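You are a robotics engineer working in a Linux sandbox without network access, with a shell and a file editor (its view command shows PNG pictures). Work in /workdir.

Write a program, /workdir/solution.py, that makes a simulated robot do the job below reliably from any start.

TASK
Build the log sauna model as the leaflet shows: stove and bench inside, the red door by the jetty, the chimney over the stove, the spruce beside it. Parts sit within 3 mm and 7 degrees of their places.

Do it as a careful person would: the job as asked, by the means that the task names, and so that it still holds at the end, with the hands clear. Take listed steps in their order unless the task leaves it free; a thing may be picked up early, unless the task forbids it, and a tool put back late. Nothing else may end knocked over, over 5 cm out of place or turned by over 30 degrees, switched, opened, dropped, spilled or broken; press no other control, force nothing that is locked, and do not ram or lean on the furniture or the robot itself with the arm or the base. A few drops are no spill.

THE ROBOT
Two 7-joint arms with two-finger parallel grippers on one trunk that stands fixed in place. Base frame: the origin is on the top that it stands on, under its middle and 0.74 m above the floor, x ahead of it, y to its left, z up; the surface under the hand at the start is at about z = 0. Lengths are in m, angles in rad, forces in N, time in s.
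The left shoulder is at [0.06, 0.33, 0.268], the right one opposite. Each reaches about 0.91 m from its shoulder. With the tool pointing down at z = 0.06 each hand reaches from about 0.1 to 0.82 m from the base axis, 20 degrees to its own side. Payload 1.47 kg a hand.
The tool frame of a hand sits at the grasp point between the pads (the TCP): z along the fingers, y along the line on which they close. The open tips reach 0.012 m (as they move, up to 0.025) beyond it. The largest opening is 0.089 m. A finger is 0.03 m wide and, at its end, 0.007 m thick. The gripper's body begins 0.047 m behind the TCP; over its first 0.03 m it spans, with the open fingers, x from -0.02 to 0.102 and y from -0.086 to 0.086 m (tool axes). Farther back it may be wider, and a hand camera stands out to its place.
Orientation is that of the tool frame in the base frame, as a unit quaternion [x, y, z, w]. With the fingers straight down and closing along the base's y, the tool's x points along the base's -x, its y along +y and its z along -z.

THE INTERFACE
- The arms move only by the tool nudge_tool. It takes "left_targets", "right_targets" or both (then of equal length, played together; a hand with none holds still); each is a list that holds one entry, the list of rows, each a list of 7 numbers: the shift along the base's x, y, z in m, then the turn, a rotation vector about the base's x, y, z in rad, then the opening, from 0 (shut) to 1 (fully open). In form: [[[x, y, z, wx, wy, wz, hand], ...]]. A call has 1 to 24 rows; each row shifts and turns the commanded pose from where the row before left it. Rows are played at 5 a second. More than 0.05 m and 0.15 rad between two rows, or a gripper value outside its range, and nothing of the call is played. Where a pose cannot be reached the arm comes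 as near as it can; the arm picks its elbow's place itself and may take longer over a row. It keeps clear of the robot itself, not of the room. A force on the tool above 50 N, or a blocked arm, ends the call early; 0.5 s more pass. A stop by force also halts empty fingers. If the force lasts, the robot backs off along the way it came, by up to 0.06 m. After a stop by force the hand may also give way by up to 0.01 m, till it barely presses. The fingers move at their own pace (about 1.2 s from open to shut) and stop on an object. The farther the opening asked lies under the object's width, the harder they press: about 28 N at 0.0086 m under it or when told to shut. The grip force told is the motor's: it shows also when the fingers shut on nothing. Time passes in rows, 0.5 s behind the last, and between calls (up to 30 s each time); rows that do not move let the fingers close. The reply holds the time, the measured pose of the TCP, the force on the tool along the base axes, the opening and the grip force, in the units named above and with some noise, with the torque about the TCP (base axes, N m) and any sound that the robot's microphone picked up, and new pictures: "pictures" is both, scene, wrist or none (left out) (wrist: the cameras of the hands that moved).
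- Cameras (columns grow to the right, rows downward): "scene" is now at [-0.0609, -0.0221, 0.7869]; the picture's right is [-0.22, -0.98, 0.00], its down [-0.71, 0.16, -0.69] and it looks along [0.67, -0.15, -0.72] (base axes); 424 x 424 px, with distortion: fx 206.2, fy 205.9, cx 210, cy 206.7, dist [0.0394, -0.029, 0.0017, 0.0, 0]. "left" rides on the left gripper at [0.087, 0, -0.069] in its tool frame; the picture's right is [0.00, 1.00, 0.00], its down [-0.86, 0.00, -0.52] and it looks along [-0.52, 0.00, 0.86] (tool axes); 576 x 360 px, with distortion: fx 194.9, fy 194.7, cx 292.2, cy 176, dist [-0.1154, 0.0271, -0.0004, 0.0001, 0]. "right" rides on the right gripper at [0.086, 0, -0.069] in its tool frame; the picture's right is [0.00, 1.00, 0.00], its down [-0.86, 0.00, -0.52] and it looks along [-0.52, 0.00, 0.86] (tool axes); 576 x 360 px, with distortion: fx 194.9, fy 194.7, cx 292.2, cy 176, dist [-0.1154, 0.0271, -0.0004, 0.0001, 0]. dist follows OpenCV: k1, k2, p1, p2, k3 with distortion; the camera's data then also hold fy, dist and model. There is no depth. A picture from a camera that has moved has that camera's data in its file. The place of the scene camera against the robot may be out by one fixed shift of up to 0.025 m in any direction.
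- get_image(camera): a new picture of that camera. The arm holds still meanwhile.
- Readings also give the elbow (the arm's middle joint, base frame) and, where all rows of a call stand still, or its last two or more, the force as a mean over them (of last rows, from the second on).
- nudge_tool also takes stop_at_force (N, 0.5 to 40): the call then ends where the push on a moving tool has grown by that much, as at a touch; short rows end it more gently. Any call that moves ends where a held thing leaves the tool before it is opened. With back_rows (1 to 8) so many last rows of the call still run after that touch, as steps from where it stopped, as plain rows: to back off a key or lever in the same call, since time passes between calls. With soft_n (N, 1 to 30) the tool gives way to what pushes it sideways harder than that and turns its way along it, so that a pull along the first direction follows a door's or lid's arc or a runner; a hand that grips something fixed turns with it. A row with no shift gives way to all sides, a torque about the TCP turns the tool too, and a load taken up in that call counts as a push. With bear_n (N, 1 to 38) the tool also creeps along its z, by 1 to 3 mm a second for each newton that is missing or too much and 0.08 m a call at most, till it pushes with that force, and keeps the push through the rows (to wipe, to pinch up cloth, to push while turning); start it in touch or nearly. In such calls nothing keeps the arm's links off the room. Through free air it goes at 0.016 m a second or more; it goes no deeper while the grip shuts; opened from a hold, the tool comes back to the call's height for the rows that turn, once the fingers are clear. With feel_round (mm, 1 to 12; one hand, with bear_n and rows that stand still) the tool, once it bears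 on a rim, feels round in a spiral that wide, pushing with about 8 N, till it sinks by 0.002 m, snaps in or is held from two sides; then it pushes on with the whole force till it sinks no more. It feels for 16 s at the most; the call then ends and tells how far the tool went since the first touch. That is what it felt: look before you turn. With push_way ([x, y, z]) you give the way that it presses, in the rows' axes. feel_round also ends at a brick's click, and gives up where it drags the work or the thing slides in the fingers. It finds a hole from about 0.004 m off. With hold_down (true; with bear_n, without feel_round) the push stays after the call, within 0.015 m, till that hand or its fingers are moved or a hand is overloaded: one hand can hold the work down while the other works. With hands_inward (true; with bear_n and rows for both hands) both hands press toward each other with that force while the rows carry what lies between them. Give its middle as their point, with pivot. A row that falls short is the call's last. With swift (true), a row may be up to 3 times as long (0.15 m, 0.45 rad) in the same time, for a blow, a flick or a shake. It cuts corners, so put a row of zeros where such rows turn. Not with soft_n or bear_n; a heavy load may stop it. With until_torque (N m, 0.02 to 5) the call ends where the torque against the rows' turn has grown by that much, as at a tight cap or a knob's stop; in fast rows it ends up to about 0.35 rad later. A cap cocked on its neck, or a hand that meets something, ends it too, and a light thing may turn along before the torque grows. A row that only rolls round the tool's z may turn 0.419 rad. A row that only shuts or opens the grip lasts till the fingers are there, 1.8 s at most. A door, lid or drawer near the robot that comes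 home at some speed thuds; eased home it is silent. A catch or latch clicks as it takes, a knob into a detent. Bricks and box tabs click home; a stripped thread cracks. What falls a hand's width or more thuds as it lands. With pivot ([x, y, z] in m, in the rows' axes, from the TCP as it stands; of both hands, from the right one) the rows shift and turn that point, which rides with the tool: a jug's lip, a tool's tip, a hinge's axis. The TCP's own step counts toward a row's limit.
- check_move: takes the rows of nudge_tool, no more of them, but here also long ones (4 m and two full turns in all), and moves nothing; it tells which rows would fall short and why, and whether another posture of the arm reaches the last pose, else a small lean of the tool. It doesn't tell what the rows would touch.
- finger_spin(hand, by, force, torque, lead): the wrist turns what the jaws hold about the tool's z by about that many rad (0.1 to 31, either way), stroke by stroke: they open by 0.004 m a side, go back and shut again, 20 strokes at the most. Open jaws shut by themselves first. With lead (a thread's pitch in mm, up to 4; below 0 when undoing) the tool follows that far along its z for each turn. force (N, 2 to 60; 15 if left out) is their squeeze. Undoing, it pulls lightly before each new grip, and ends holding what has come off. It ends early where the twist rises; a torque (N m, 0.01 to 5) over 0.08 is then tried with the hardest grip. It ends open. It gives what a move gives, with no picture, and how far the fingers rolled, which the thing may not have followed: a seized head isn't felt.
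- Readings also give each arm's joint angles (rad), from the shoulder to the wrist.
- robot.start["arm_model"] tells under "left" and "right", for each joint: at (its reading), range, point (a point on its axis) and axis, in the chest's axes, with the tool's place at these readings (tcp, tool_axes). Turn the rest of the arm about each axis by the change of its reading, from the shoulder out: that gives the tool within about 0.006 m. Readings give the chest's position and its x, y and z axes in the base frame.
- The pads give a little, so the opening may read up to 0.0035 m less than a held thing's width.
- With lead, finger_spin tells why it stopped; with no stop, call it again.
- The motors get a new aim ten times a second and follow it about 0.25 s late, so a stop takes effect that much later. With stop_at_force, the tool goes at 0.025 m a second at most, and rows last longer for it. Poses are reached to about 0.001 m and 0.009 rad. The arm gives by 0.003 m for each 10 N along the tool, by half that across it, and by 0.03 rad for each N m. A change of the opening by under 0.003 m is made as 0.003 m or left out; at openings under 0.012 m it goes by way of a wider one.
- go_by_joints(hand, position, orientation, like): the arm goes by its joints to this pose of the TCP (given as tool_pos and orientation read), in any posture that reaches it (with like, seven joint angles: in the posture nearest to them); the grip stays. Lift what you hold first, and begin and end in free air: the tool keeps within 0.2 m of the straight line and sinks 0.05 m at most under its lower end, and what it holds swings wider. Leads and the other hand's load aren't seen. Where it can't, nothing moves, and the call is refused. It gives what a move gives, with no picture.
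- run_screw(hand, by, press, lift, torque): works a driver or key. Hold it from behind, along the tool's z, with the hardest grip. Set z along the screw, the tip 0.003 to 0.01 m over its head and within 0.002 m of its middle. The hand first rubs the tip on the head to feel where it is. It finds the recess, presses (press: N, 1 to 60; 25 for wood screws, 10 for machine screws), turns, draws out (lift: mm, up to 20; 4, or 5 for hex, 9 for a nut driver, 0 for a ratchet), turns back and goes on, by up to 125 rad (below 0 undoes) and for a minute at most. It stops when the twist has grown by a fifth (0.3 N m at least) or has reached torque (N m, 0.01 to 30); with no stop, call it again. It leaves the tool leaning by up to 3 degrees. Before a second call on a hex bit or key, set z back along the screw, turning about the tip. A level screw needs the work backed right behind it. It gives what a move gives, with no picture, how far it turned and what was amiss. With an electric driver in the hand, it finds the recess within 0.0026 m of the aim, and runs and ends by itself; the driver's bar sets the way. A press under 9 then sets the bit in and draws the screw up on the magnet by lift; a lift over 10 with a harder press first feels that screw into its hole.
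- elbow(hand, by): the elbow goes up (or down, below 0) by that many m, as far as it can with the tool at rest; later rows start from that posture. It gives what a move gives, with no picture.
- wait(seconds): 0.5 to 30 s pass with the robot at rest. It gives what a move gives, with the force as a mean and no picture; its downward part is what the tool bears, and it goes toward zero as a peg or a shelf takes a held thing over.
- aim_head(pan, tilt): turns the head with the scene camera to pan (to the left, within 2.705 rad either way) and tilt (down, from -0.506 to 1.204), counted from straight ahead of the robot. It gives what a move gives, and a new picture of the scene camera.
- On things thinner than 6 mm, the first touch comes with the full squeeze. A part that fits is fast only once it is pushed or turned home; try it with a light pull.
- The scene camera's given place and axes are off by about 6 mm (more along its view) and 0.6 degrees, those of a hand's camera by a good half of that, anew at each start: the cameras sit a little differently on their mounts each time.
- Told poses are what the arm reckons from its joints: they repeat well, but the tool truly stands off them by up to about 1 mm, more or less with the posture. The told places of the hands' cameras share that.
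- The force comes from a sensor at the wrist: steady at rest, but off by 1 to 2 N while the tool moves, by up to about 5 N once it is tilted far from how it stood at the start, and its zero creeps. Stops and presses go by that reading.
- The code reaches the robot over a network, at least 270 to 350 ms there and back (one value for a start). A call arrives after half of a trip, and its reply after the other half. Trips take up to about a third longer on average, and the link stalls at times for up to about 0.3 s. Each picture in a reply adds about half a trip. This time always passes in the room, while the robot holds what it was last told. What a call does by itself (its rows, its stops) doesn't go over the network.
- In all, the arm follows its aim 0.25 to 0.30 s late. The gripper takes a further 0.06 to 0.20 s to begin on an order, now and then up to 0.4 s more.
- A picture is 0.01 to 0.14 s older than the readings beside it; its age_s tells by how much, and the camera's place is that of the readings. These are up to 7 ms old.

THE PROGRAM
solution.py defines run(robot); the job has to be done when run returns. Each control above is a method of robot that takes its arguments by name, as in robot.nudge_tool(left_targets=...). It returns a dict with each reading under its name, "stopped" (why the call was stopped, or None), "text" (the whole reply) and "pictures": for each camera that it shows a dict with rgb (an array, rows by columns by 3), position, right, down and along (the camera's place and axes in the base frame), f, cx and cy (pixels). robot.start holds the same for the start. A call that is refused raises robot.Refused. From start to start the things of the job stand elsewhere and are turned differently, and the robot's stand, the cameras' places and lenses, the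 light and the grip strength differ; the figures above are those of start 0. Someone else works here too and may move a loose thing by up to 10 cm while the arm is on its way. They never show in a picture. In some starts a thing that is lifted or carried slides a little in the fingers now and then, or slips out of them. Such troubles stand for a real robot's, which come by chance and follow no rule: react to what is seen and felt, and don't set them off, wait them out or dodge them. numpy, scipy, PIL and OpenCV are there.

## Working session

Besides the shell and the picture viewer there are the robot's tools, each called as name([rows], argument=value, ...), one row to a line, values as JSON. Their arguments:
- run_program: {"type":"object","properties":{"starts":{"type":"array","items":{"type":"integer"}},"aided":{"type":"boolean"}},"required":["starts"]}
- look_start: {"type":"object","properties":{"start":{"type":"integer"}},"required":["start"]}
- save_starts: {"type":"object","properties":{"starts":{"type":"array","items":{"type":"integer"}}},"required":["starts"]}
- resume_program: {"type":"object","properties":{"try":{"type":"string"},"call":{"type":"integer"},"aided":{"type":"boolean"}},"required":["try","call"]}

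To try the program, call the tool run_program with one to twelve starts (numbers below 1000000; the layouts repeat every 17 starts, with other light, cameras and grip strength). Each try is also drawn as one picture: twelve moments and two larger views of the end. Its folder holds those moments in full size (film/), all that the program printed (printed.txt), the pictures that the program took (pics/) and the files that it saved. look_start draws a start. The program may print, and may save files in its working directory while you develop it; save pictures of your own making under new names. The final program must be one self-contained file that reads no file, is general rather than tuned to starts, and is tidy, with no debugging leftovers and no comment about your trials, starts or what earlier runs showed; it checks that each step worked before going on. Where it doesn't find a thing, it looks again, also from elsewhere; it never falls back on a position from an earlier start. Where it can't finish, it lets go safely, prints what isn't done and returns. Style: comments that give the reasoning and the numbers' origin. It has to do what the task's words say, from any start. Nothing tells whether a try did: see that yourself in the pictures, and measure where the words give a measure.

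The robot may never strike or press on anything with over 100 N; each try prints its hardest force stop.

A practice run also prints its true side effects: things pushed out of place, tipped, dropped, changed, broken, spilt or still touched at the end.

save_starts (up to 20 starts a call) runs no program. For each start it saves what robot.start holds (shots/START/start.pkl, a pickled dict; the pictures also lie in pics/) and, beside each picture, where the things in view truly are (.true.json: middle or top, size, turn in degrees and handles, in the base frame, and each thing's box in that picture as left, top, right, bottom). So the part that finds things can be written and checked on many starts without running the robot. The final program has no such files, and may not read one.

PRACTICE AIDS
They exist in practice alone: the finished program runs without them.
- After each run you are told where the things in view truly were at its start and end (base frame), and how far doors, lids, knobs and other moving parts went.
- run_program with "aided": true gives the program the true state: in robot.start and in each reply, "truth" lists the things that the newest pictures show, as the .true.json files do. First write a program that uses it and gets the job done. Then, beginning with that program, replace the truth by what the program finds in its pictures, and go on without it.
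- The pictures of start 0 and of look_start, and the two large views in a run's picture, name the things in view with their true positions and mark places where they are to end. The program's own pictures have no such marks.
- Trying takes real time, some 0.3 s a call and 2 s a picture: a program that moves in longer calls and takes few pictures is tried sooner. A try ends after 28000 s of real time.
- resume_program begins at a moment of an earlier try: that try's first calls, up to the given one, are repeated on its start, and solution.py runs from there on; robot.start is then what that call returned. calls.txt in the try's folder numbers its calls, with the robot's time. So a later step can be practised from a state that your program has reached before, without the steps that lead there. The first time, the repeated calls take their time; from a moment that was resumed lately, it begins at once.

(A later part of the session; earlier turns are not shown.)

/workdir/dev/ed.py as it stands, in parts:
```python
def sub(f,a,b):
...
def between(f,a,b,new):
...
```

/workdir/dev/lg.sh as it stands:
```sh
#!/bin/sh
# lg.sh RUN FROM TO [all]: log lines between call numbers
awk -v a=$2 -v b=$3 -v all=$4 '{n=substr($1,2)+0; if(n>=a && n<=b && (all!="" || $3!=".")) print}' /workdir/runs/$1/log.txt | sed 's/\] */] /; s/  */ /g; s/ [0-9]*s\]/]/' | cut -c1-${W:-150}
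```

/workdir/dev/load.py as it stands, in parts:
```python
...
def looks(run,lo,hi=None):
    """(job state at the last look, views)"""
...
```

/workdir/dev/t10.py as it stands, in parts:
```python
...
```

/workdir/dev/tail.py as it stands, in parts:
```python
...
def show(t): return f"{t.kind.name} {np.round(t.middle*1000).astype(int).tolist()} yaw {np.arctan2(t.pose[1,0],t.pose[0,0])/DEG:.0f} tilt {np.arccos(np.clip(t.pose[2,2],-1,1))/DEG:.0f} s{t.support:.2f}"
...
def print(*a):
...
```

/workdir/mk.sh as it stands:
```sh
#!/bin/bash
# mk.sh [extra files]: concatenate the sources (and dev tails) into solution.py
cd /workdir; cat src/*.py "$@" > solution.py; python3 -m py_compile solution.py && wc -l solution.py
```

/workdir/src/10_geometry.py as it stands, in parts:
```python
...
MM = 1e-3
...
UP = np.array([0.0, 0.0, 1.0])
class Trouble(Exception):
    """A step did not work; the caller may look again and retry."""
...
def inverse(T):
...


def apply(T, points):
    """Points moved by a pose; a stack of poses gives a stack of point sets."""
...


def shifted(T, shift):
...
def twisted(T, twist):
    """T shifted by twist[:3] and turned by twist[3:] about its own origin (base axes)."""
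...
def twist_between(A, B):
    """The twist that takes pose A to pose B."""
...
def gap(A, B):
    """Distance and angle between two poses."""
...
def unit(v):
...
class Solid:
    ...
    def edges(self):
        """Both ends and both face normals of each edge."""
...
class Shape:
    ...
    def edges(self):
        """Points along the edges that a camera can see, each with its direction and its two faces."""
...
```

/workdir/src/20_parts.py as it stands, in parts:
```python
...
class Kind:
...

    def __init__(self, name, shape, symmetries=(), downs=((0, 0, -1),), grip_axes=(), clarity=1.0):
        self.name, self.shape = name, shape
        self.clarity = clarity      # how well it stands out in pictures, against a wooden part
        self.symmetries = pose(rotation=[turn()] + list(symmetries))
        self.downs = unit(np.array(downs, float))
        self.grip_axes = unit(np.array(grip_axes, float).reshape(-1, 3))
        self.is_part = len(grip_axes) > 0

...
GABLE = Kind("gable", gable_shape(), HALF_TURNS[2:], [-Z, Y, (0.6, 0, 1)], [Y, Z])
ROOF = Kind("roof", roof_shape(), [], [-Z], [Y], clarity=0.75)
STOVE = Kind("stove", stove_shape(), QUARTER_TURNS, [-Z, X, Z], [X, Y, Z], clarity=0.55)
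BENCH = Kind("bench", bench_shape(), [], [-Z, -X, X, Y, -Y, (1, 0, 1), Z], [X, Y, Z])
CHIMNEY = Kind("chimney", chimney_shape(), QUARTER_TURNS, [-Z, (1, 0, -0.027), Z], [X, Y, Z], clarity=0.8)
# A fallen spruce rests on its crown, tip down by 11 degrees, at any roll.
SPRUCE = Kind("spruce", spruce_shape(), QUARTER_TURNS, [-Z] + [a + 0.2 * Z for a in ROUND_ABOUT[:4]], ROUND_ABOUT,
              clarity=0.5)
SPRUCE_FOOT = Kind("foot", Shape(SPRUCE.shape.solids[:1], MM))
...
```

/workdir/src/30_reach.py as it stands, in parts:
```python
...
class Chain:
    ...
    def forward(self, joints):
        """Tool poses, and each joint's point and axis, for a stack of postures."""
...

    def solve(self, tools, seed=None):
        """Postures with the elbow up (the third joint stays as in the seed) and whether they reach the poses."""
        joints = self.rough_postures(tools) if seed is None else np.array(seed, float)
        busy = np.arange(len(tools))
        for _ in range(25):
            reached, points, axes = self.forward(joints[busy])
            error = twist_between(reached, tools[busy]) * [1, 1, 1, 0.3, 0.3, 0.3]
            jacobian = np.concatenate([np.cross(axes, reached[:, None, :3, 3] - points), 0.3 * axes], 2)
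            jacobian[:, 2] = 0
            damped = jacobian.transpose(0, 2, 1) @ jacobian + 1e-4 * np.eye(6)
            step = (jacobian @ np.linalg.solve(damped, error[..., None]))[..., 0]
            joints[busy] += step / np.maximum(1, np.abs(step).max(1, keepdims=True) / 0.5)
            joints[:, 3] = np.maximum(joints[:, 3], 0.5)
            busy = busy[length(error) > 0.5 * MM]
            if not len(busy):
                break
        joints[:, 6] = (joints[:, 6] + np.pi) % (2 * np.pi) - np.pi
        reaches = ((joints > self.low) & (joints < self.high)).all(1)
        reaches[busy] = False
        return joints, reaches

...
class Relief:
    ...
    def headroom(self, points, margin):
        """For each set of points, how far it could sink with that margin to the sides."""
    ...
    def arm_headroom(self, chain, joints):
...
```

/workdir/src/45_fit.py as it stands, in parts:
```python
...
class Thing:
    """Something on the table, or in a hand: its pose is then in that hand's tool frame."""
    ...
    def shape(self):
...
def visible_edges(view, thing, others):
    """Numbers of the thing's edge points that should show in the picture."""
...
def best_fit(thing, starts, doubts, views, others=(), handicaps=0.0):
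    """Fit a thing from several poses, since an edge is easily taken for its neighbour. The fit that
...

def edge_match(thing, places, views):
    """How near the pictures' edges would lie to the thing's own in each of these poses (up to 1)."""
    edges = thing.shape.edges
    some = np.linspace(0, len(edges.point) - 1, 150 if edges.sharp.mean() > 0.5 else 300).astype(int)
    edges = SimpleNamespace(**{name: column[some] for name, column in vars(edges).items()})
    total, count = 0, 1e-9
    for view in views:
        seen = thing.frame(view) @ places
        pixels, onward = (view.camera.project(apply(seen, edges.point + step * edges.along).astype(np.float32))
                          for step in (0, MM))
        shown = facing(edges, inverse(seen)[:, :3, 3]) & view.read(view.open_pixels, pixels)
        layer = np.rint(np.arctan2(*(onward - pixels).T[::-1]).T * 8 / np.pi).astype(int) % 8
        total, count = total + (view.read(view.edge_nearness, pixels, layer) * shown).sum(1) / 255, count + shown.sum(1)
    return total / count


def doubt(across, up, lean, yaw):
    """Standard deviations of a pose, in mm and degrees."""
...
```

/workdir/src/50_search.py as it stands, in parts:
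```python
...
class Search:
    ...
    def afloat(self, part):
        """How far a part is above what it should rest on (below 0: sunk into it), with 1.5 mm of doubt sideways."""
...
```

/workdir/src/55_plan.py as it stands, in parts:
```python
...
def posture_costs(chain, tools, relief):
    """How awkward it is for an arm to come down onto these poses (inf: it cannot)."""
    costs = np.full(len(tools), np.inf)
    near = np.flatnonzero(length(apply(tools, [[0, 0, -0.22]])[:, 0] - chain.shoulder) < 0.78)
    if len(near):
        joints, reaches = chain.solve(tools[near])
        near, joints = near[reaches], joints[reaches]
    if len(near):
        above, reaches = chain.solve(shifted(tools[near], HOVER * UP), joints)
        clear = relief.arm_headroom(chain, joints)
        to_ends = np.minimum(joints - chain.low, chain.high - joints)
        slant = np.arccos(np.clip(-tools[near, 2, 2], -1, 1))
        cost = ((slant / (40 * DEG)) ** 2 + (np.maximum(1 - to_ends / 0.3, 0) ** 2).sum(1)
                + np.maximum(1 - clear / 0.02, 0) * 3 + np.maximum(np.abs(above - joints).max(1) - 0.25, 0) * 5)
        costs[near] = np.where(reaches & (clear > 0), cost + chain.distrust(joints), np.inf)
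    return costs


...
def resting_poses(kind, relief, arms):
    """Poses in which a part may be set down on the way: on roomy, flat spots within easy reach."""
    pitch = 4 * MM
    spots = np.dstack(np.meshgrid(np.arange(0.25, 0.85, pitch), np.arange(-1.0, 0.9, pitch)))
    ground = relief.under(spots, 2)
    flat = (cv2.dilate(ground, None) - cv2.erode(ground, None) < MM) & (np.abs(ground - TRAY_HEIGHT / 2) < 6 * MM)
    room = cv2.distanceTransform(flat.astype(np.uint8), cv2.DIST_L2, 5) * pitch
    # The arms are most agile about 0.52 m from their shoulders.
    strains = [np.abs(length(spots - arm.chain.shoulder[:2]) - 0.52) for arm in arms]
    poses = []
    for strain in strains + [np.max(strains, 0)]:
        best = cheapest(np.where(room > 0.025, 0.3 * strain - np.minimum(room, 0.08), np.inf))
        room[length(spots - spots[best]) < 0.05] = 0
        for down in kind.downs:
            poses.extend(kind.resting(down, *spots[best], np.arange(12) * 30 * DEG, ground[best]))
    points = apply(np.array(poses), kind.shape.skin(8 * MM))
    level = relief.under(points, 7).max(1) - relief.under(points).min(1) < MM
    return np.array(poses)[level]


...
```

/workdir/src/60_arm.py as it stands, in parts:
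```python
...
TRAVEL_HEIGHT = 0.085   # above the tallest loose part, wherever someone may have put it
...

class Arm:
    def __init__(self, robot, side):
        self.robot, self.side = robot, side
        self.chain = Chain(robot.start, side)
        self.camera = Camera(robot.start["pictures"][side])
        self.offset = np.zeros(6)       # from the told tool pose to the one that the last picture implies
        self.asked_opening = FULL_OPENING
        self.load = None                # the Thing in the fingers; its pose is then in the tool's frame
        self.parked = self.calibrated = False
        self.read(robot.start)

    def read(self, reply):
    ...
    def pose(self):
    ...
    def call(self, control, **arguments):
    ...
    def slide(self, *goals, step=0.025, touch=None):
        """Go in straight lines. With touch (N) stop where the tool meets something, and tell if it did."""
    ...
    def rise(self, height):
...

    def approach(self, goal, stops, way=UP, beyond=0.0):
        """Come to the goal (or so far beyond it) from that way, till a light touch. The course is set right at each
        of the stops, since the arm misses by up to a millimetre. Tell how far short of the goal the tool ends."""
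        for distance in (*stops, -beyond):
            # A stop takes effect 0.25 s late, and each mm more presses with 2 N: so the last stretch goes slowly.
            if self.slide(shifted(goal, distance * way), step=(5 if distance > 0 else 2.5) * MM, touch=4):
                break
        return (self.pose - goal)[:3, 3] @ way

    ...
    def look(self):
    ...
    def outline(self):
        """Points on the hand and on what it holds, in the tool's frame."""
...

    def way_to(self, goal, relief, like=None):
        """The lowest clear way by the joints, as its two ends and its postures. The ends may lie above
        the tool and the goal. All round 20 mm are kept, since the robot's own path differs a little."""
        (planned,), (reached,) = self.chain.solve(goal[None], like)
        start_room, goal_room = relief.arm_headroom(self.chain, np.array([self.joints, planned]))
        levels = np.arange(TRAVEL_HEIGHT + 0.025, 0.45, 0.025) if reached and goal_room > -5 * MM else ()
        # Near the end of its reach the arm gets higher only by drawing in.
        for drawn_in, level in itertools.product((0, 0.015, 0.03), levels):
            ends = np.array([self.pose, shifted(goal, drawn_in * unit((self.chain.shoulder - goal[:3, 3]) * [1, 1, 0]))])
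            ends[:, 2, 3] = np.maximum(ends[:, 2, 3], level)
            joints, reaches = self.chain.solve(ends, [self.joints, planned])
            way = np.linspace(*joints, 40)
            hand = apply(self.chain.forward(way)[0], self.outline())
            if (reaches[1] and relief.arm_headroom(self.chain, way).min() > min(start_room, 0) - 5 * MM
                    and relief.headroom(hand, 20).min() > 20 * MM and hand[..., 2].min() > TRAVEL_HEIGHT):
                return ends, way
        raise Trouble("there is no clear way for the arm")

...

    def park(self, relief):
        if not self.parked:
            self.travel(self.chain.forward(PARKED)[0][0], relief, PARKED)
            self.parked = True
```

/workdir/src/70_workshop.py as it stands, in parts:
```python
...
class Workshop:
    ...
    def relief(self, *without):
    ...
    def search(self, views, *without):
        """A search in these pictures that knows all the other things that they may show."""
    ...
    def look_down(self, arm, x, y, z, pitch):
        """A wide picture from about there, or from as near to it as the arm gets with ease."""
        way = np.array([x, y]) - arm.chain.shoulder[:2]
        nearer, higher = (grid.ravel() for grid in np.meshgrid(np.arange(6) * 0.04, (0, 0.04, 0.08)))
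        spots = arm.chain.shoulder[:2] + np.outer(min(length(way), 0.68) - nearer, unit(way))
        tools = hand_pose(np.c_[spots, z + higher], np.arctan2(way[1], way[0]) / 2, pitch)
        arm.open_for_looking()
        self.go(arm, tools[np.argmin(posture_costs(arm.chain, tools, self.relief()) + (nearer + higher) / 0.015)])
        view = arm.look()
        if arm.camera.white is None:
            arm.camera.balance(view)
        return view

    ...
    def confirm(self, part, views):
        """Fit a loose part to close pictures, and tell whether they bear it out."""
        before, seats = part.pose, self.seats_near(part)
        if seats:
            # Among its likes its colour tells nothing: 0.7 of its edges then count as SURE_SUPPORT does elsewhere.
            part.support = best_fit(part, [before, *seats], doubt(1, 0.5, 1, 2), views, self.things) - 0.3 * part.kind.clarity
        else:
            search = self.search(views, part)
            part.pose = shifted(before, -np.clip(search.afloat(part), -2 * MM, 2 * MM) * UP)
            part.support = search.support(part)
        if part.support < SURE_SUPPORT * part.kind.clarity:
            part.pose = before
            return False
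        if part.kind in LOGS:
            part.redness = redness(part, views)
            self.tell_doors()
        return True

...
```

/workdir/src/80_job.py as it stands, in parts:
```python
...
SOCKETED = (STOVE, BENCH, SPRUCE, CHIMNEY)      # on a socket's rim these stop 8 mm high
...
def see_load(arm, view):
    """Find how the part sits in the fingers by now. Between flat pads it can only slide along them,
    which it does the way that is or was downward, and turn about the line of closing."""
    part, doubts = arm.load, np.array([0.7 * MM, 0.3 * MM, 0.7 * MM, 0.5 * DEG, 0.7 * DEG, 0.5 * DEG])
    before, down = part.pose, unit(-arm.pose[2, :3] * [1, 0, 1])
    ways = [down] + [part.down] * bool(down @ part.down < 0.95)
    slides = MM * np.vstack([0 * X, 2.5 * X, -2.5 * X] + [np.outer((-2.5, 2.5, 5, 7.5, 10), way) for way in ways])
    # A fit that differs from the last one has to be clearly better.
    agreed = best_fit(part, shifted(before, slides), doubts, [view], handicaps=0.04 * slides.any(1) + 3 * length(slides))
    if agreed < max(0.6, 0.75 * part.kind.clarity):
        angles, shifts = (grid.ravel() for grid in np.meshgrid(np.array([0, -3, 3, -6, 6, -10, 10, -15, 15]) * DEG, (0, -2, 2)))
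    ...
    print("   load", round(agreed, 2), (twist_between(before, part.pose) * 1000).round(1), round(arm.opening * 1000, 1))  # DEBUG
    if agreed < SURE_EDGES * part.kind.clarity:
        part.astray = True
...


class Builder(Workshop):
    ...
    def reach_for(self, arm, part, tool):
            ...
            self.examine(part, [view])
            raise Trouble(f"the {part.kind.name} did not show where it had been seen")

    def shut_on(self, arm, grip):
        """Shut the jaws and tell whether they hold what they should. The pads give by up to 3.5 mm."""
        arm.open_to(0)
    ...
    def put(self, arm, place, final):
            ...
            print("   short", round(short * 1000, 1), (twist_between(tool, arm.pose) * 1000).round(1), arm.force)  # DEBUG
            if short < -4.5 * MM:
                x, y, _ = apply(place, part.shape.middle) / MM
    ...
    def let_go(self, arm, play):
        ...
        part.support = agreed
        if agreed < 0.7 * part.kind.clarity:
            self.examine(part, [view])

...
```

```bash
cd /workdir && cat > /tmp/e.py <<'EOF'
exec(open('/workdir/dev/ed.py').read())
# --- reach
sub('30_reach.py','''    def solve(self, tools, seed=None):''','''    def jacobians(self, joints):
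        """Tool poses, and the tool's twist for a turn of each joint. A turn of 1 rad counts like a shift of 0.3 m."""
        tools, points, axes = self.forward(joints)
        return tools, np.concatenate([np.cross(axes, tools[:, None, :3, 3] - points), 0.3 * axes], 2)

    def agility(self, joints):
        """How well the tool can go in its worst direction. This falls to 0 with shoulder and wrist both straight."""
        return np.linalg.svd(self.jacobians(joints)[1], compute_uv=False)[:, -1]

    def solve(self, tools, seed=None):''')
sub('30_reach.py','''            reached, points, axes = self.forward(joints[busy])
            error = twist_between(reached, tools[busy]) * [1, 1, 1, 0.3, 0.3, 0.3]
            jacobian = np.concatenate([np.cross(axes, reached[:, None, :3, 3] - points), 0.3 * axes], 2)
''','''            reached, jacobian = self.jacobians(joints[busy])
            error = twist_between(reached, tools[busy]) * [1, 1, 1, 0.3, 0.3, 0.3]
''')
# --- arm
sub('60_arm.py','''    def approach(self, goal, stops, way=UP, beyond=0.0):
        """Come to the goal (or so far beyond it) from that way, till a light touch.''','''    def approach(self, goal, stops, way=UP, beyond=0.0, touch=4):
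        """Come to the goal (or so far beyond it) from that way, till a touch.''')
sub('60_arm.py','''step=(5 if distance > 0 else 2.5) * MM, touch=4):''','''step=(5 if distance > 0 else 2.5) * MM, touch=touch):''')
between('60_arm.py','    def way_to(self','    def park(self','''    def ways_to(self, goal, relief, like=None):
        """Clear ways by the joints, lowest first, each as its two ends and its postures. The ends may lie
        above the tool and the goal. All round 20 mm are kept, since the robot's own path differs a little."""
        (planned,), (reached,) = self.chain.solve(goal[None], like)
        start_room, goal_room = relief.arm_headroom(self.chain, np.array([self.joints, planned]))
        levels = np.arange(TRAVEL_HEIGHT + 0.025, 0.45, 0.025) if reached and goal_room > -5 * MM else ()
        # Near the end of its reach the arm gets higher only by drawing in.
        for drawn_in, level in itertools.product((0, 0.015, 0.03), levels):
            ends = np.array([self.pose, shifted(goal, drawn_in * unit((self.chain.shoulder - goal[:3, 3]) * [1, 1, 0]))])
            ends[:, 2, 3] = np.maximum(ends[:, 2, 3], level)
            joints, reaches = self.chain.solve(ends, [self.joints, planned])
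            for bow in BOWS if reaches[1] else ():
                way = np.linspace(*joints, 40) + np.outer(np.sin(np.linspace(0, np.pi, 40)), bow)
                hand = apply(self.chain.forward(way)[0], self.outline())
                if (relief.arm_headroom(self.chain, way).min() > min(start_room, 0) - 5 * MM and way[:, 3].min() > 0.5
                        and relief.headroom(hand, 20).min() > 20 * MM and hand[..., 2].min() > TRAVEL_HEIGHT):
                    yield ends, way
                if not self.load or self.chain.agility(way).min() > LEAST_AGILITY:
                    break

    def way_to(self, goal, relief, like, choice):
        """The best clear way, or the next best by so many places."""
        good, poor = [], []
        for ends, way in self.ways_to(goal, relief, like):
            (poor if self.load and self.chain.agility(way).min() < LEAST_AGILITY else good).append((ends, way))
            if len(good) > choice:
                break
        if not good + poor:
            raise Trouble("there is no clear way for the arm")
        return (good + poor)[choice % len(good + poor)]

    def legs(self, way):
        """Postures that cut a way into legs on which the tool and the joints go nearly evenly. Where the direct
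        way swings wide or tilts a load to and fro, go_by_joints would pick a way of its own."""
        tools, first = self.chain.forward(way)[0], 0
        while first < len(way) - 1:
            for last in range(len(way) - 1, first, -1):
                leg, count = slice(first, last + 1), last - first + 1
                even = twisted(tools[first], np.linspace(0, twist_between(tools[first], tools[last]), count))
                distances, angles = gap(even, tools[leg])
                if (distances.max() < 0.09 and (angles.max() < 0.08 or not self.load)
                        and np.abs(np.linspace(way[first], way[last], count) - way[leg]).max() < 0.06):
                    break
            yield way[last], tools[last]
            first = last

    def follow(self, way, rows_too):
        """Go along a way leg by leg, and tell whether the robot has kept to it."""
        # Near the trunk a rise by rows may have fallen short of the way's start.
        catch_up = [(way[0], self.chain.forward(way[:1])[0][0])]
        for joints, tool in catch_up * int(gap(self.pose, catch_up[0][1])[0] > 0.015) + list(self.legs(way)):
            try:
                stopped = self.call("go_by_joints", hand=self.side, position=tool[:3, 3].tolist(), like=joints.tolist(),
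                                    orientation=Rotation.from_matrix(tool[:3, :3]).as_quat().tolist())["stopped"]
            except Refusal:
                print("   refused leg", self.joints.round(2), joints.round(2))  # DEBUG
                # Rows get through where the robot finds no way by the joints, but they let the elbow drift.
                if not rows_too:
                    return False
                stopped = self.slide(tool, step=0.04)
            if stopped:
                raise Trouble(stopped)
            if np.abs(self.joints - joints).max() > 0.6 or gap(self.pose, tool)[0] > 0.015:
                print("   strayed", self.joints.round(2), joints.round(2))  # DEBUG
                return False
        return True

    def travel(self, goal, relief, like=None):
        """Rise, go by the joints and come down. If the robot refuses a way or strays from it, take another."""
        for attempt in range(4):
            (above_start, above_goal), way = self.way_to(goal, relief, like, attempt)
            self.parked = False
            if above_start[2, 3] > self.pose[2, 3]:
                self.rise(above_start[2, 3] - self.pose[2, 3])
            if self.follow(way, rows_too=attempt > 1):
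                break
        else:
            self.chain.refused = np.vstack([self.chain.refused, way[-1]])
            raise Trouble("the robot does not take the arm where it should go")
        if (above_goal != goal).any() and self.slide(goal, step=0.01, touch=8):
            raise Trouble("the hand met something on its way down")

''')
sub('60_arm.py','''

class Arm:''','''
# With a load, go_by_joints refuses ways on which the arm's agility falls under about 0.023. Such a way is
# bowed: its middle lies farther out or farther in, where the shoulder is not straight.
LEAST_AGILITY = 0.027
BOWS = np.outer((0, 1, -1), [0, 0.35, 0, -0.6, 0, 0, 0])


class Arm:''')
# --- plan
sub('55_plan.py','''                + np.maximum(1 - clear / 0.02, 0) * 3 + np.maximum(np.abs(above - joints).max(1) - 0.25, 0) * 5)
''','''                + np.maximum(1 - clear / 0.02, 0) * 3 + np.maximum(np.abs(above - joints).max(1) - 0.25, 0) * 5)
        # A wrist that is bent back has to pass through its straight posture to get there.
        cost += 2 * np.clip((0.45 - joints[:, 5]) / 0.6, 0, 1)
''')
sub('55_plan.py','''np.arange(0.25, 0.85, pitch), np.arange(-1.0, 0.9, pitch)))''','''np.arange(0.31, 0.85, pitch), np.arange(-1.0, 0.9, pitch)))''')
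# --- stove / chimney end for end
sub('45_fit.py','''def edge_match(''','''def turn_right_way_round(part, views, others):
    """Turn a lying block end for end if it then accounts for clearly more of the pictures' edges. Their
    number counts here, not their share: a block whose top is taken to face away has few edges to get wrong."""
    middle, merits = pose(part.shape.middle), {}
    for place in (part.pose, twisted(part.pose @ middle, [0, 0, 0, 0, 0, np.pi]) @ inverse(middle)):
        fit = Thing(part.kind, place)
        starts = shifted(place, np.outer((0, -4 * MM, 4 * MM), place[:3, 2]))
        agreed = best_fit(fit, starts, doubt(1.5, 0.5, 0.5, 3), views, others)
        merits[fit] = (agreed - 0.5) * sum(len(visible_edges(view, fit, others)) for view in views)
    (_, as_it_is), (turned, end_for_end) = merits.items()
    if end_for_end > 1.1 * max(as_it_is, 0) + 3:
        part.pose = turned.pose


def edge_match(''')
sub('70_workshop.py','''            search = self.search(views, part)
            part.pose = shifted(before, -np.clip(search.afloat(part), -2 * MM, 2 * MM) * UP)
''','''            search = self.search(views, part)
            part.pose = shifted(before, -np.clip(search.afloat(part), -2 * MM, 2 * MM) * UP)
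            if part.kind in (STOVE, CHIMNEY) and abs(part.pose[2, 2]) < 0.3:
                turn_right_way_round(part, views, search.known)
''')
sub('80_job.py','''        view = arm.look()
        # What has twice''','''        view, before = arm.look(), part.pose
        # What has twice''')
sub('80_job.py','''            raise Trouble(f"the {part.kind.name} did not show where it had been seen")
''','''            raise Trouble(f"the {part.kind.name} did not show where it had been seen")
        if gap(before, part.pose)[1] > 0.5:
            raise Trouble(f"seen closely, the {part.kind.name} lies the other way round")
''')
# --- edges' thresholds
sub('20_parts.py','''grip_axes=(), clarity=1.0):
        self.name, self.shape = name, shape
        self.clarity = clarity      # how well it stands out in pictures, against a wooden part
''','''grip_axes=(), clarity=1.0, sharpness=1.0):
        self.name, self.shape = name, shape
        # Against a wooden part: how well it stands out in pictures all in all, and how well its edges do.
        self.clarity, self.sharpness = clarity, sharpness
''')
sub('20_parts.py','clarity=0.75)','clarity=0.75, sharpness=0.8)')
sub('20_parts.py','clarity=0.55)','clarity=0.55, sharpness=0.8)')
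sub('20_parts.py','clarity=0.8)','clarity=0.8, sharpness=0.9)')
sub('20_parts.py','clarity=0.5)','clarity=0.5, sharpness=0.5)')
s=open('/workdir/src/80_job.py').read()
s=s.replace('SURE_EDGES * part.kind.clarity','SURE_EDGES * part.kind.sharpness').replace('0.75 * part.kind.clarity','0.75 * part.kind.sharpness').replace('0.7 * part.kind.clarity','0.7 * part.kind.sharpness')
open('/workdir/src/80_job.py','w').write(s)
sub('70_workshop.py','- 0.3 * part.kind.clarity','- 0.3 * part.kind.sharpness')
# --- firmer push
sub('80_job.py','''            if short < -4.5 * MM:''','''            if final and part.kind in SOCKETED and 4 * MM < short < 13 * MM:
                # The arm gives only 0.15 mm sideways for each newton: a chamfer needs more than a touch to lead it.
                short = arm.approach(tool, (), beyond=1.5 * MM, touch=12)
                print("   pushed", round(short * 1000, 1), (twist_between(tool, arm.pose) * 1000).round(1), arm.force)  # DEBUG
            if short < -4.5 * MM:''')
EOF
python3 /tmp/e.py && grep -n "Refusal" src/*.py && grep -n "clarity" src/[78]*.py
```

```text
src/10_geometry.py:21:class Refusal(Trouble):
src/60_arm.py:52:            raise Refusal(f"the robot refused a move: {refusal}") from refusal
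src/60_arm.py:169:            except Refusal:
src/70_workshop.py:226:        if part.support < SURE_SUPPORT * part.kind.clarity:
src/70_workshop.py:242:        least = (SURE_SUPPORT - 0.1) * part.kind.clarity
src/70_workshop.py:255:        for part in self.search(views).find([kind], around(point, MOVED_AT_MOST), (SURE_SUPPORT - 0.15) * kind.clarity):
```

```bash
cd /workdir && sed -i 's/np.arange(0.31, 0.85, pitch)/np.arange(0.34, 0.85, pitch)/' src/55_plan.py && W=170 dev/lg.sh 021_start38 283 345 all | grep -v " way " | sed 's/  */ /g' | cut -c1-150 | head -75
```

```text
[283] . r play/slide t708 [ 487.5 -476.9 65.4] o14.1 [-0.7 -0.2 -0.1] 
[284] . r play/slide t711 [ 486.5 -477. 49.2] o14.1 [-0.8 -0.3 0.1] stopped in row 8 (right hand): the force on the tool changed by as much as was ask
[284] short -0.2 [-0.4 0.2 -0.2 0.7 5.4 -0.1] [-0.8 -0.3 0.1]
[285] . r play/open_to t712 [ 486.5 -477. 49.1] o28.2 [-0.7 -0.3 0.1] 
[286] . r play/slide t714 [ 486.7 -477.1 94.8] o28.2 [-0.6 -0.3 0. ] 
[287] . r play/open_to t716 [ 486.7 -477.1 94.4] o89.0 [-0.9 -0.3 -0.2] 
[288] . r play/look t717 [ 486.7 -477.1 94.4] o89.0 [-0.8 -0.6 0. ] 
[288] let go 0.93 [ 0.1 -0.1 0.3 -1.2 -3.9 1.1]
[288] == step 4 short log 0
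[288] take right short log [606, -675, 18] yaw 90 tilt 0 s0.74 cost 4.7 final True handover False slant [15, 15] grip [-29. -0. 30.] w 14
[289] . r play/slide t720 [ 486.7 -477.6 110. ] o89.0 [-0.7 -0.4 0. ] 
[290] . r travel/go t723 [ 605.4 -703.9 109.9] o89.0 [-0.9 -0.4 -0.3] 
[291] . r play/slide t724 [ 607.4 -705.2 93.2] o89.0 [-0.9 -0.5 0.2] 
[292] . r play/look t726 [ 607.3 -705.2 93.3] o89.0 [-0.9 -0.5 0.2] 
[292] confirm True short log [606, -676, 19] yaw 90 tilt 0 s0.82 [ 0.1 -0.3 0.5 0.4 -0.1 4.6] 0
[293] . r play/open_to t728 [ 607.3 -705.2 93.1] o28.2 [-0.7 -0.5 0.1] 
[294] . r play/slide t730 [ 606.9 -704.8 79. ] o28.2 [-0.8 -0.5 0.1] 
[295] . r play/slide t732 [ 606.6 -705.2 63.9] o28.2 [-0.8 -0.4 0. ] 
[296] . r play/slide t734 [ 607.4 -705.8 56.7] o28.2 [-0.9 -0.9 1.3] stopped in row 6 (right hand): the force on the tool changed by as much as was as
[297] . r play/slide t736 [ 607. -705.4 101.4] o28.2 [-1.1 -0.4 0.2] 
[297] examine short log [606, -676, 19] yaw 90 tilt 0 s0.82
[298] . r play/open_to t738 [ 607. -705.5 101.2] o89.0 [-1. -0.4 0.1] 
[299] . r play/slide t739 [ 606.7 -705.1 109.9] o89.0 [-0.7 -0.2 -0.1] 
[300] . r travel/go t742 [ 581.1 -675.6 109.8] o89.0 [-0.9 -0.3 -0.1] 
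[301] . r play/slide t743 [ 581.6 -676.6 103.6] o89.0 [-1. -0.2 -0.1] 
[302] . r play/look t744 [ 581.6 -676.7 103.6] o89.0 [-0.9 -0.5 0. ] 
[303] . r play/slide t747 [ 581.6 -676.6 134.9] o89.0 [-0.9 -0.7 -0.4] 
[304] . r travel/go t751 [ 608.8 -662. 135.4] o89.0 [-0.7 -0.3 0. ] 
[305] . r play/slide t754 [ 609.9 -662. 105.2] o89.0 [-0.9 -0.5 -0.2] 
[306] . r play/look t755 [ 609.9 -662.1 105.3] o89.0 [-0.9 -0.3 -0.2] 
[307] . r play/slide t756 [ 610.4 -662.4 110.1] o89.0 [-0.7 -0.4 -0.3] 
[308] . r travel/go t759 [ 615.3 -652.5 110.1] o89.0 [-0.5 -0.3 0.1] 
[309] . r play/slide t760 [ 616.1 -654.1 103.3] o89.0 [-0.6 -0.4 0. ] 
[310] . r play/look t761 [ 616.1 -654. 103.3] o89.0 [-0.7 -0.3 0.1] 
[310] confirm False short log [606, -676, 19] yaw 90 tilt 0 s-0.01 [0. 0. 0. 0. 0. 0.] 0
[310] note examine short log [626, -737, 19] yaw 89 tilt 0 s0.73
[310] Trying again, since the fingers did not get hold of the short log.
[310] == step 4 short log 1
[310] take right short log [514, -675, 18] yaw 90 tilt 0 s0.74 cost 4.7 final True handover False slant [15, 15] grip [29. -0. 30.] w 14
[311] . r play/slide t768 [ 616.1 -653.8 109.3] o89.0 [-0.8 -0.4 0.1] 
[312] . r travel/go t773 [ 513.9 -646.5 110.5] o89.0 [-0.7 -0.5 0. ] 
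[313] . r play/slide t775 [ 514.7 -647.4 93.1] o89.0 [-0.6 -0.3 -0.2] 
[314] . r play/look t776 [ 514.6 -647.5 93.1] o89.0 [-0.8 -0.2 -0.1] 
[314] confirm True short log [513, -675, 19] yaw 90 tilt 0 s0.77 [-0.4 0.1 0.4 -0.7 0.1 -1.4] 0
[315] . r play/open_to t779 [ 514.8 -647.6 93.1] o27.5 [-0.8 -0.1 -0.2] 
[316] . r play/slide t780 [ 514.3 -647. 78.1] o27.5 [-1. -0.4 -0.1] 
[317] . r play/slide t782 [ 514.6 -646.8 63.2] o27.5 [-0.5 -0.3 0. ] 
[318] . r play/slide t784 [ 514.9 -648. 48.4] o27.5 [-0.8 -0.1 -0.2] 
[319] . r play/open_to t786 [ 515. -648. 48.6] o14.1 [-0.7 -0.1 -0.2] 
[320] . r play/slide t788 [ 514.2 -647.9 93.5] o14.1 [-0.9 -0.4 -0.4] 
[321] . r play/look t789 [ 514.1 -648. 93.3] o14.1 [-0.8 -0.5 -0.2] 
[321] load 0.95 [ 0.1 -0.1 -0.5 -0.3 -2.5 -0.6] 14.1
[322] . r play/slide t792 [ 514.2 -648. 135.2] o14.1 [-0.5 -0.3 -0.3] 
[323] . r travel/go t795 [ 550.3 -544.6 135.1] o14.1 [-0.7 -0.6 -0.3] 
[324] . r play/slide t796 [ 550.5 -546.3 115.6] o14.1 [-0.9 -0.1 0.1] 
[325] . r play/look t798 [ 550.5 -546.3 115.7] o14.1 [-0.7 -0.3 0. ] 
[325] load 0.94 [-0. -0.1 0. 1.2 -0.3 2. ] 14.1
[325] plinth 0.89 [-0.3 -0. -0. -0. 0. -0. ]
[326] . r play/slide t800 [ 551.1 -545.3 106.1] o14.1 [-0.8 -0.5 -0.1] 
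[327] . r play/slide t802 [ 550.9 -546.2 90.4] o14.1 [-0.7 -0.5 -0.1] 
[328] . r play/slide t803 [ 550.3 -545.7 87.4] o14.1 [-0.4 -0.1 0. ] 
[329] . r play/slide t806 [ 551.4 -545.7 70.6] o14.1 [-0.8 -0.2 0.6] stopped in row 9 (right hand): the force on the tool changed by as much as was as
[329] short -0.3 [ 0.6 -0.1 -0.3 3. 0.1 -0.7] [-0.8 -0.2 0.6]
[330] . r play/open_to t808 [ 551.4 -545.7 70.6] o17.3 [-0.8 -0.4 0.3] 
[331] . r play/slide t810 [ 551.3 -545.7 115.8] o17.3 [-0.7 -0.4 0. ] 
[332] . r play/open_to t812 [ 551.3 -545.7 115.5] o89.0 [-0.6 -0.2 -0.1] 
[333] . r play/look t813 [ 551.3 -545.7 115.5] o89.0 [-0.6 -0.2 0. ] 
[333] let go 0.92 [ 0.4 0.2 0.3 -1.6 0. -3. ]
[333] == step 5 short log 0
[333] take right short log [652, -675, 18] yaw 90 tilt 0 s0.75 cost 3.9 final True handover False slant [0, 0] grip [30. -0. 28.] w 14
[334] . r travel/go t817 [ 651.5 -645.7 110.3] o89.0 [-1. -0.5 -0.1] 
[335] . r play/slide t818 [ 653.6 -645.3 91.5] o89.0 [-0.9 0. 0.1] 
[336] . r play/look t820 [ 653.7 -645.4 91.4] o89.0 [-0.9 0.1 0. ] 
[336] confirm True short log [652, -675, 19] yaw 90 tilt 0 s0.84 [-0.4 0.1 0.7 -1. 0.4 -5.4] 0
[337] . r play/open_to t822 [ 653.6 -645.4 91.5] o28.2 [-0.8 0. 0. ] 
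```

```bash
cd /workdir && cat > dev/t9.py <<'EOF'
__name__='x'; exec(open('/workdir/dev/t10.py').read())
j,V=looks('021_start36',180); a=j.right
tgt=np.array([[-0.08,0.17,0.,2.64,0.24,-0.7,-0.09]])
goal=a.chain.forward(tgt)[0][0]
for c in range(4):
    t0=time.time(); ends,way=a.way_to(goal,j.relief(),tgt,c)
    print(c,ends[:,2,3],a.chain.agility(way).min().round(3),round(time.time()-t0,2))
    for q,T in a.legs(way): print('   ',q,T[:3,3])
j,V=looks('021_start36',149); p=[p for p in j.loose if p.kind is STOVE][0]; print(show(p),p.pose[:3,2]); print(j.confirm(p,V),show(p),p.pose[:3,2],p.support)
EOF
OMP_NUM_THREADS=1 python3 dev/t9.py; ./mk.sh dev/tail.py; ls dev/hook.py
```

```text
0 [0.135 0.185] 0.043 0.13
    [0.306 0.457 0.002 1.863 0.627 0.154 0.885] [ 0.722 -0.142  0.179]
    [ 0.136  0.47   0.001  1.967  0.457 -0.222  0.456] [ 0.755 -0.291  0.199]
    [-0.08  0.17  0.    2.64  0.24 -0.7  -0.09] [ 0.585 -0.424  0.185]
1 [0.16  0.185] 0.042 0.09
    [0.3   0.424 0.002 1.856 0.589 0.184 0.927] [ 0.723 -0.14   0.201]
    [ 0.133  0.451  0.001  1.962  0.435 -0.205  0.48 ] [ 0.756 -0.289  0.211]
    [-0.08  0.17  0.    2.64  0.24 -0.7  -0.09] [ 0.585 -0.424  0.185]
2 [0.185 0.185] 0.041 0.09
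    [0.295 0.395 0.002 1.844 0.555 0.217 0.966] [ 0.724 -0.139  0.221]
    [ 0.13   0.435  0.001  1.956  0.417 -0.187  0.501] [ 0.758 -0.287  0.222]
    [-0.08  0.17  0.    2.64  0.24 -0.7  -0.09] [ 0.585 -0.424  0.185]
3 [0.21 0.21] 0.033 0.1
    [0.293 0.339 0.002 1.827 0.543 0.281 0.985] [ 0.721 -0.132  0.257]
    [ 0.134  0.366  0.001  1.946  0.429 -0.114  0.493] [ 0.757 -0.279  0.258]
    [-0.069  0.084  0.     2.639  0.285 -0.617 -0.133] [ 0.585 -0.424  0.21 ]
stove [538, 69, 10] yaw 178 tilt 90 [ 0.996  0.088 -0.004]
True stove [534, 68, 11] yaw 27 tilt 90 [-0.997 -0.078 -0.006] 0.7598676885977601
2510 solution.pyls: cannot access 'dev/hook.py': No such file or directory
```

run_program(starts=[42,44,45,47,48,49], aided=true)

```text
start 42: the program ran to its end; ended at 1223 s after 554 calls; force stops 0; side effects: none; picture: runs/024_start42/film.png
truly, at the start (base frame, m): sauna plinth middle [0.558, -0.445, 0.015], turned -166.0 degrees; model sauna bench middle [0.645, -0.841, 0.025], turned -25.0 degrees; door log middle [0.67, -0.215, 0.019], turned 90.0 degrees; long log middle [0.626, -0.215, 0.019], turned 90.0 degrees; short log middle [0.695, -0.741, 0.016], turned -63.0 degrees; short log middle [0.607, -0.676, 0.019], turned 90.0 degrees; door log middle [0.582, -0.215, 0.019], turned 90.0 degrees; long log middle [0.538, -0.215, 0.019], turned 90.0 degrees; short log middle [0.561, -0.676, 0.019], turned 90.0 degrees; short log middle [0.515, -0.676, 0.019], turned 90.0 degrees; door log middle [0.494, -0.215, 0.019], turned 90.0 degrees; long log middle [0.45, -0.215, 0.019], turned 90.0 degrees; model gable middle [0.469, -0.676, 0.03], turned 90.0 degrees; model gable middle [0.41, -0.649, 0.03], turned -112.0 degrees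; model roof middle [0.477, -0.901, 0.035], turned 11.0 degrees; model chimney middle [0.389, -0.236, 0.03], turned -120.0 degrees
truly, at the end (base frame, m): sauna plinth middle [0.558, -0.445, 0.015], turned -166.0 degrees; model sauna bench middle [0.615, -0.45, 0.029], turned -166.0 degrees; door log middle [0.573, -0.417, 0.071], turned -166.0 degrees; long log middle [0.594, -0.498, 0.031], turned 14.0 degrees; short log middle [0.644, -0.443, 0.041], turned -76.0 degrees; short log middle [0.523, -0.472, 0.041], turned 104.0 degrees; door log middle [0.573, -0.417, 0.031], turned -166.0 degrees; long log middle [0.594, -0.498, 0.051], turned -166.0 degrees; short log middle [0.524, -0.473, 0.061], turned -76.0 degrees; short log middle [0.644, -0.442, 0.061], turned -76.0 degrees; door log middle [0.574, -0.417, 0.051], turned -166.0 degrees; long log middle [0.594, -0.498, 0.071], turned 14.0 degrees; model gable middle [0.644, -0.442, 0.092], turned -76.0 degrees; model gable middle [0.523, -0.473, 0.092], turned -76.0 degrees; model roof middle [0.584, -0.458, 0.101], turned -166.0 degrees; model chimney middle [0.55, -0.466, 0.14], turned 105.0 degrees
Trying again, since there is no clear way for the arm.
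Trying again, since there is no clear way for the arm.
The sauna is built.
end: built 17 1431s cpu 123s rss 379

start 44: the program ran to its end; ended at 1384 s after 609 calls; force stops 0; side effects: none; picture: runs/024_start44/film.png
truly, at the start (base frame, m): sauna plinth middle [0.575, -0.485, 0.015], turned -172.0 degrees; model stove middle [0.703, -0.903, 0.011], turned 29.0 degrees; model sauna bench middle [0.666, -0.847, 0.025], turned 2.0 degrees; door log middle [0.67, -0.215, 0.019], turned 90.0 degrees; long log middle [0.626, -0.215, 0.019], turned 90.0 degrees; short log middle [0.68, -0.676, 0.019], turned 124.0 degrees; short log middle [0.607, -0.676, 0.019], turned 90.0 degrees; door log middle [0.582, -0.215, 0.019], turned 90.0 degrees; long log middle [0.538, -0.215, 0.019], turned 90.0 degrees; short log middle [0.561, -0.676, 0.019], turned 90.0 degrees; short log middle [0.515, -0.676, 0.019], turned 90.0 degrees; door log middle [0.494, -0.215, 0.019], turned 90.0 degrees; long log middle [0.45, -0.215, 0.019], turned 90.0 degrees; model gable middle [0.469, -0.676, 0.03], turned 90.0 degrees; model gable middle [0.395, -0.622, 0.03], turned 91.0 degrees; model roof middle [0.492, -0.896, 0.039], turned -122.0 degrees
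truly, at the end (base frame, m): sauna plinth middle [0.557, -0.454, 0.015], turned -172.0 degrees; door log middle [0.576, -0.427, 0.051], turned -172.0 degrees; long log middle [0.587, -0.51, 0.031], turned -172.0 degrees; short log middle [0.52, -0.477, 0.061], turned -83.0 degrees; short log middle [0.52, -0.476, 0.041], turned 98.0 degrees; door log middle [0.576, -0.426, 0.031], turned -172.0 degrees; long log middle [0.587, -0.51, 0.051], turned -172.0 degrees; short log middle [0.643, -0.46, 0.061], turned -82.0 degrees; short log middle [0.643, -0.46, 0.041], turned -82.0 degrees; door log middle [0.576, -0.427, 0.071], turned -172.0 degrees; long log middle [0.587, -0.51, 0.071], turned -172.0 degrees; model gable middle [0.52, -0.476, 0.092], turned 97.0 degrees; model roof middle [0.581, -0.469, 0.101], turned -173.0 degrees; model chimney middle [0.546, -0.473, 0.14], turned 8.0 degrees; model spruce middle [0.469, -0.496, 0.047], turned 6.0 degrees; sauna leaflet middle [0.222, -0.507, 0.133], turned 91.0 degrees
Trying again, since stopped (right hand): the arm was blocked (forearm on something outside); the commanded pose is now the measured one.
Trying again, since the plinth was not where it had been seen.
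The sauna is built.
end: built 17 1623s cpu 150s rss 664

start 45: the program ran to its end; ended at 1166 s after 529 calls; force stops 0; side effects: none; picture: runs/024_start45/film.png
truly, at the start (base frame, m): sauna plinth middle [0.594, -0.145, 0.015], turned 172.0 degrees; model stove middle [0.673, -0.565, 0.027], turned -24.0 degrees; model sauna bench middle [0.666, -0.476, 0.025], turned -148.0 degrees; door log middle [0.73, 0.078, 0.01], turned 103.0 degrees; long log middle [0.626, 0.085, 0.019], turned 90.0 degrees; short log middle [0.653, -0.376, 0.019], turned 90.0 degrees; short log middle [0.607, -0.376, 0.019], turned 90.0 degrees; door log middle [0.582, 0.085, 0.019], turned 90.0 degrees; long log middle [0.538, 0.085, 0.019], turned 90.0 degrees; short log middle [0.561, -0.376, 0.019], turned 90.0 degrees; short log middle [0.515, -0.376, 0.019], turned 90.0 degrees; door log middle [0.494, 0.085, 0.019], turned 90.0 degrees; long log middle [0.45, 0.085, 0.019], turned 90.0 degrees; model gable middle [0.469, -0.376, 0.03], turned 90.0 degrees; model gable middle [0.419, -0.401, 0.03], turned -70.0 degrees; model roof middle [0.502, -0.613, 0.039], turned -109.0 degrees
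truly, at the end (base frame, m): sauna plinth middle [0.594, -0.145, 0.015], turned 172.0 degrees; long log middle [0.607, -0.208, 0.031], turned 172.0 degrees; short log middle [0.675, -0.175, 0.041], turned 82.0 degrees; short log middle [0.552, -0.158, 0.041], turned 82.0 degrees; long log middle [0.607, -0.209, 0.051], turned 172.0 degrees; short log middle [0.552, -0.158, 0.061], turned -98.0 degrees; short log middle [0.675, -0.176, 0.061], turned -98.0 degrees; model gable middle [0.551, -0.158, 0.092], turned 82.0 degrees; model roof middle [0.613, -0.168, 0.101], turned 171.0 degrees; model chimney middle [0.579, -0.162, 0.14], turned -98.0 degrees; model spruce middle [0.498, -0.162, 0.047], turned -7.0 degrees; junior t-shirt middle [0.31, 0.561, 0.039], its own corners (two of the hem, then the upper outer ends) [[0.315, 0.642, 0.006], [0.333, 0.566, 0.005], [0.212, 0.545, 0.005], [0.383, 0.622, 0.007]], the middle of its top edge [0.257, 0.469, 0.006], 17% lying open; shirt tub middle [0.3, 0.57, 0.045], turned 180.0 degrees
Trying again, since there is no room for the hand as it holds the spruce now.
The sauna is built.
end: built 17 1368s cpu 123s rss 438

start 47: the program ran to its end; ended at 1075 s after 500 calls; force stops 0; side effects: none; picture: runs/024_start47/film.png
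truly, at the start (base frame, m): sauna plinth middle [0.515, -0.149, 0.015], turned 93.0 degrees; model stove middle [0.671, -0.574, 0.027], turned 20.0 degrees; model sauna bench middle [0.66, -0.473, 0.025], turned -61.0 degrees; door log middle [0.67, 0.085, 0.019], turned 90.0 degrees; long log middle [0.626, 0.085, 0.019], turned 90.0 degrees; short log middle [0.668, -0.325, 0.019], turned -112.0 degrees; short log middle [0.607, -0.376, 0.019], turned 90.0 degrees; door log middle [0.582, 0.085, 0.019], turned 90.0 degrees; long log middle [0.538, 0.085, 0.019], turned 90.0 degrees; short log middle [0.561, -0.376, 0.019], turned 90.0 degrees; short log middle [0.515, -0.376, 0.019], turned 90.0 degrees; door log middle [0.494, 0.085, 0.019], turned 90.0 degrees; long log middle [0.45, 0.085, 0.019], turned 90.0 degrees; model gable middle [0.469, -0.376, 0.03], turned 90.0 degrees; model gable middle [0.423, -0.376, 0.03], turned 90.0 degrees; model roof middle [0.495, -0.621, 0.039], turned -140.0 degrees
truly, at the end (base frame, m): sauna plinth middle [0.515, -0.149, 0.015], turned 93.0 degrees; door log middle [0.541, -0.17, 0.071], turned -87.0 degrees; long log middle [0.456, -0.174, 0.031], turned -87.0 degrees; short log middle [0.502, -0.234, 0.041], turned -177.0 degrees; door log middle [0.54, -0.17, 0.031], turned -87.0 degrees; long log middle [0.457, -0.174, 0.071], turned 93.0 degrees; short log middle [0.502, -0.234, 0.061], turned -177.0 degrees; door log middle [0.541, -0.17, 0.051], turned 93.0 degrees; long log middle [0.457, -0.174, 0.051], turned 93.0 degrees; model gable middle [0.503, -0.234, 0.092], turned 3.0 degrees; model roof middle [0.499, -0.173, 0.101], turned 93.0 degrees; model chimney middle [0.497, -0.138, 0.14], turned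 -87.0 degrees; model spruce middle [0.48, -0.059, 0.047], turned 94.0 degrees; junior t-shirt middle [0.31, 0.561, 0.039], its own corners (two of the hem, then the upper outer ends) [[0.315, 0.642, 0.006], [0.333, 0.566, 0.005], [0.212, 0.545, 0.005], [0.383, 0.622, 0.007]], the middle of its top edge [0.257, 0.469, 0.006], 17% lying open; shirt tub middle [0.3, 0.57, 0.045], turned 180.0 degrees
The sauna is built.
end: built 17 1292s cpu 124s rss 427

start 48: the program ran to its end; ended at 1250 s after 375 calls; force stops 0; side effects: none; picture: runs/024_start48/film.png
truly, at the start (base frame, m): sauna plinth middle [0.56, -0.459, 0.015], turned 92.0 degrees; model stove middle [0.595, -0.857, 0.027], turned -79.0 degrees; model sauna bench middle [0.681, -0.835, 0.025], turned 18.0 degrees; door log middle [0.67, -0.215, 0.019], turned 90.0 degrees; long log middle [0.626, -0.215, 0.019], turned 90.0 degrees; short log middle [0.653, -0.676, 0.019], turned 90.0 degrees; short log middle [0.607, -0.676, 0.019], turned 90.0 degrees; door log middle [0.582, -0.215, 0.019], turned 90.0 degrees; long log middle [0.538, -0.215, 0.019], turned 90.0 degrees; short log middle [0.561, -0.676, 0.019], turned 90.0 degrees; short log middle [0.515, -0.676, 0.019], turned 90.0 degrees; door log middle [0.494, -0.215, 0.019], turned 90.0 degrees; long log middle [0.45, -0.215, 0.019], turned 90.0 degrees; model gable middle [0.469, -0.676, 0.03], turned 90.0 degrees; model gable middle [0.421, -0.704, 0.03], turned -101.0 degrees; model roof middle [0.491, -0.876, 0.039], turned 92.0 degrees
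truly, at the end (base frame, m): sauna plinth middle [0.56, -0.459, 0.015], turned 92.0 degrees; model stove middle [0.542, -0.447, 0.031], turned 92.0 degrees; model sauna bench middle [0.681, -0.835, 0.025], turned 18.0 degrees; door log middle [0.67, -0.215, 0.019], turned 90.0 degrees; long log middle [0.626, -0.215, 0.019], turned 90.0 degrees; short log middle [0.653, -0.676, 0.019], turned 90.0 degrees; short log middle [0.607, -0.676, 0.019], turned 90.0 degrees; door log middle [0.582, -0.215, 0.019], turned 90.0 degrees; long log middle [0.538, -0.215, 0.019], turned 90.0 degrees; short log middle [0.561, -0.676, 0.019], turned 90.0 degrees; short log middle [0.515, -0.676, 0.019], turned 90.0 degrees; door log middle [0.494, -0.215, 0.019], turned 90.0 degrees; long log middle [0.45, -0.215, 0.019], turned 90.0 degrees; model gable middle [0.469, -0.676, 0.03], turned 90.0 degrees; model gable middle [0.421, -0.704, 0.03], turned -101.0 degrees; model roof middle [0.491, -0.876, 0.039], turned 92.0 degrees
Trying again, since the hands cannot get at the bench.
Trying again, since the hands cannot get at the bench.
Trying again, since the hands cannot get at the bench.
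Trying again, since the hands cannot get at the bench.
Trying again, since the hands cannot get at the bench.
Trying again, since the hands cannot get at the bench.
Trying again, since the hands cannot get at the bench.
Trying again, since the hands cannot get at the bench.
Trying again, since the hands cannot get at the bench.
Trying again, since the hands cannot get at the bench.
Trying again, since the hands cannot get at the bench.
Trying again, since the hands cannot get at the bench.
Trying again, since the hands cannot get at the bench.
Trying again, since the hands cannot get at the bench.
Trying again, since the hands cannot get at the bench.
Trying again, since the hands cannot get at the bench.
Not in place: bench, door log, long log, short log, short log, door log, long log, short log, short log, door log, long log, gable, gable, roof, chimney, spruce
end: built 1 1588s cpu 488s rss 572

start 49: the program ran to its end; ended at 1501 s after 688 calls; force stops 0; side effects: none; picture: runs/024_start49/film.png
truly, at the start (base frame, m): sauna plinth middle [0.484, -0.459, 0.015], turned 90.0 degrees; model stove middle [0.602, -0.866, 0.027], turned -151.0 degrees; model sauna bench middle [0.728, -0.802, 0.012], turned 173.0 degrees; door log middle [0.69, -0.237, 0.018], turned -67.0 degrees; long log middle [0.626, -0.215, 0.019], turned 90.0 degrees; short log middle [0.665, -0.611, 0.019], turned 89.0 degrees; short log middle [0.607, -0.676, 0.019], turned 90.0 degrees; door log middle [0.582, -0.215, 0.019], turned 90.0 degrees; long log middle [0.538, -0.215, 0.019], turned 90.0 degrees; short log middle [0.561, -0.676, 0.019], turned 90.0 degrees; short log middle [0.515, -0.676, 0.019], turned 90.0 degrees; door log middle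 [0.494, -0.215, 0.019], turned 90.0 degrees; long log middle [0.45, -0.215, 0.019], turned 90.0 degrees; model gable middle [0.469, -0.676, 0.03], turned 90.0 degrees; model gable middle [0.423, -0.676, 0.03], turned 90.0 degrees; model roof middle [0.404, -0.868, 0.037], turned 33.0 degrees
truly, at the end (base frame, m): sauna plinth middle [0.484, -0.459, 0.015], turned 90.0 degrees; model stove middle [0.466, -0.446, 0.031], turned -1.0 degrees; model sauna bench middle [0.467, -0.513, 0.029], turned 90.0 degrees; door log middle [0.508, -0.482, 0.031], turned -90.0 degrees; long log middle [0.425, -0.48, 0.031], turned -90.0 degrees; short log middle [0.467, -0.419, 0.061], turned 180.0 degrees; short log middle [0.467, -0.419, 0.041], turned -1.0 degrees; door log middle [0.509, -0.482, 0.051], turned 90.0 degrees; long log middle [0.425, -0.481, 0.051], turned 90.0 degrees; short log middle [0.466, -0.543, 0.041], turned 179.0 degrees; short log middle [0.467, -0.543, 0.061], turned 180.0 degrees; door log middle [0.509, -0.481, 0.071], turned 90.0 degrees; long log middle [0.424, -0.481, 0.071], turned 90.0 degrees; model gable middle [0.466, -0.543, 0.092], turned 179.0 degrees; model gable middle [0.467, -0.419, 0.092], turned 179.0 degrees; model roof middle [0.466, -0.481, 0.101], turned 90.0 degrees
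Trying again, since the door log has slipped out of the fingers.
Trying again, since the robot does not take the arm where it should go.
The sauna is built.
end: built 17 1784s cpu 170s rss 408
```

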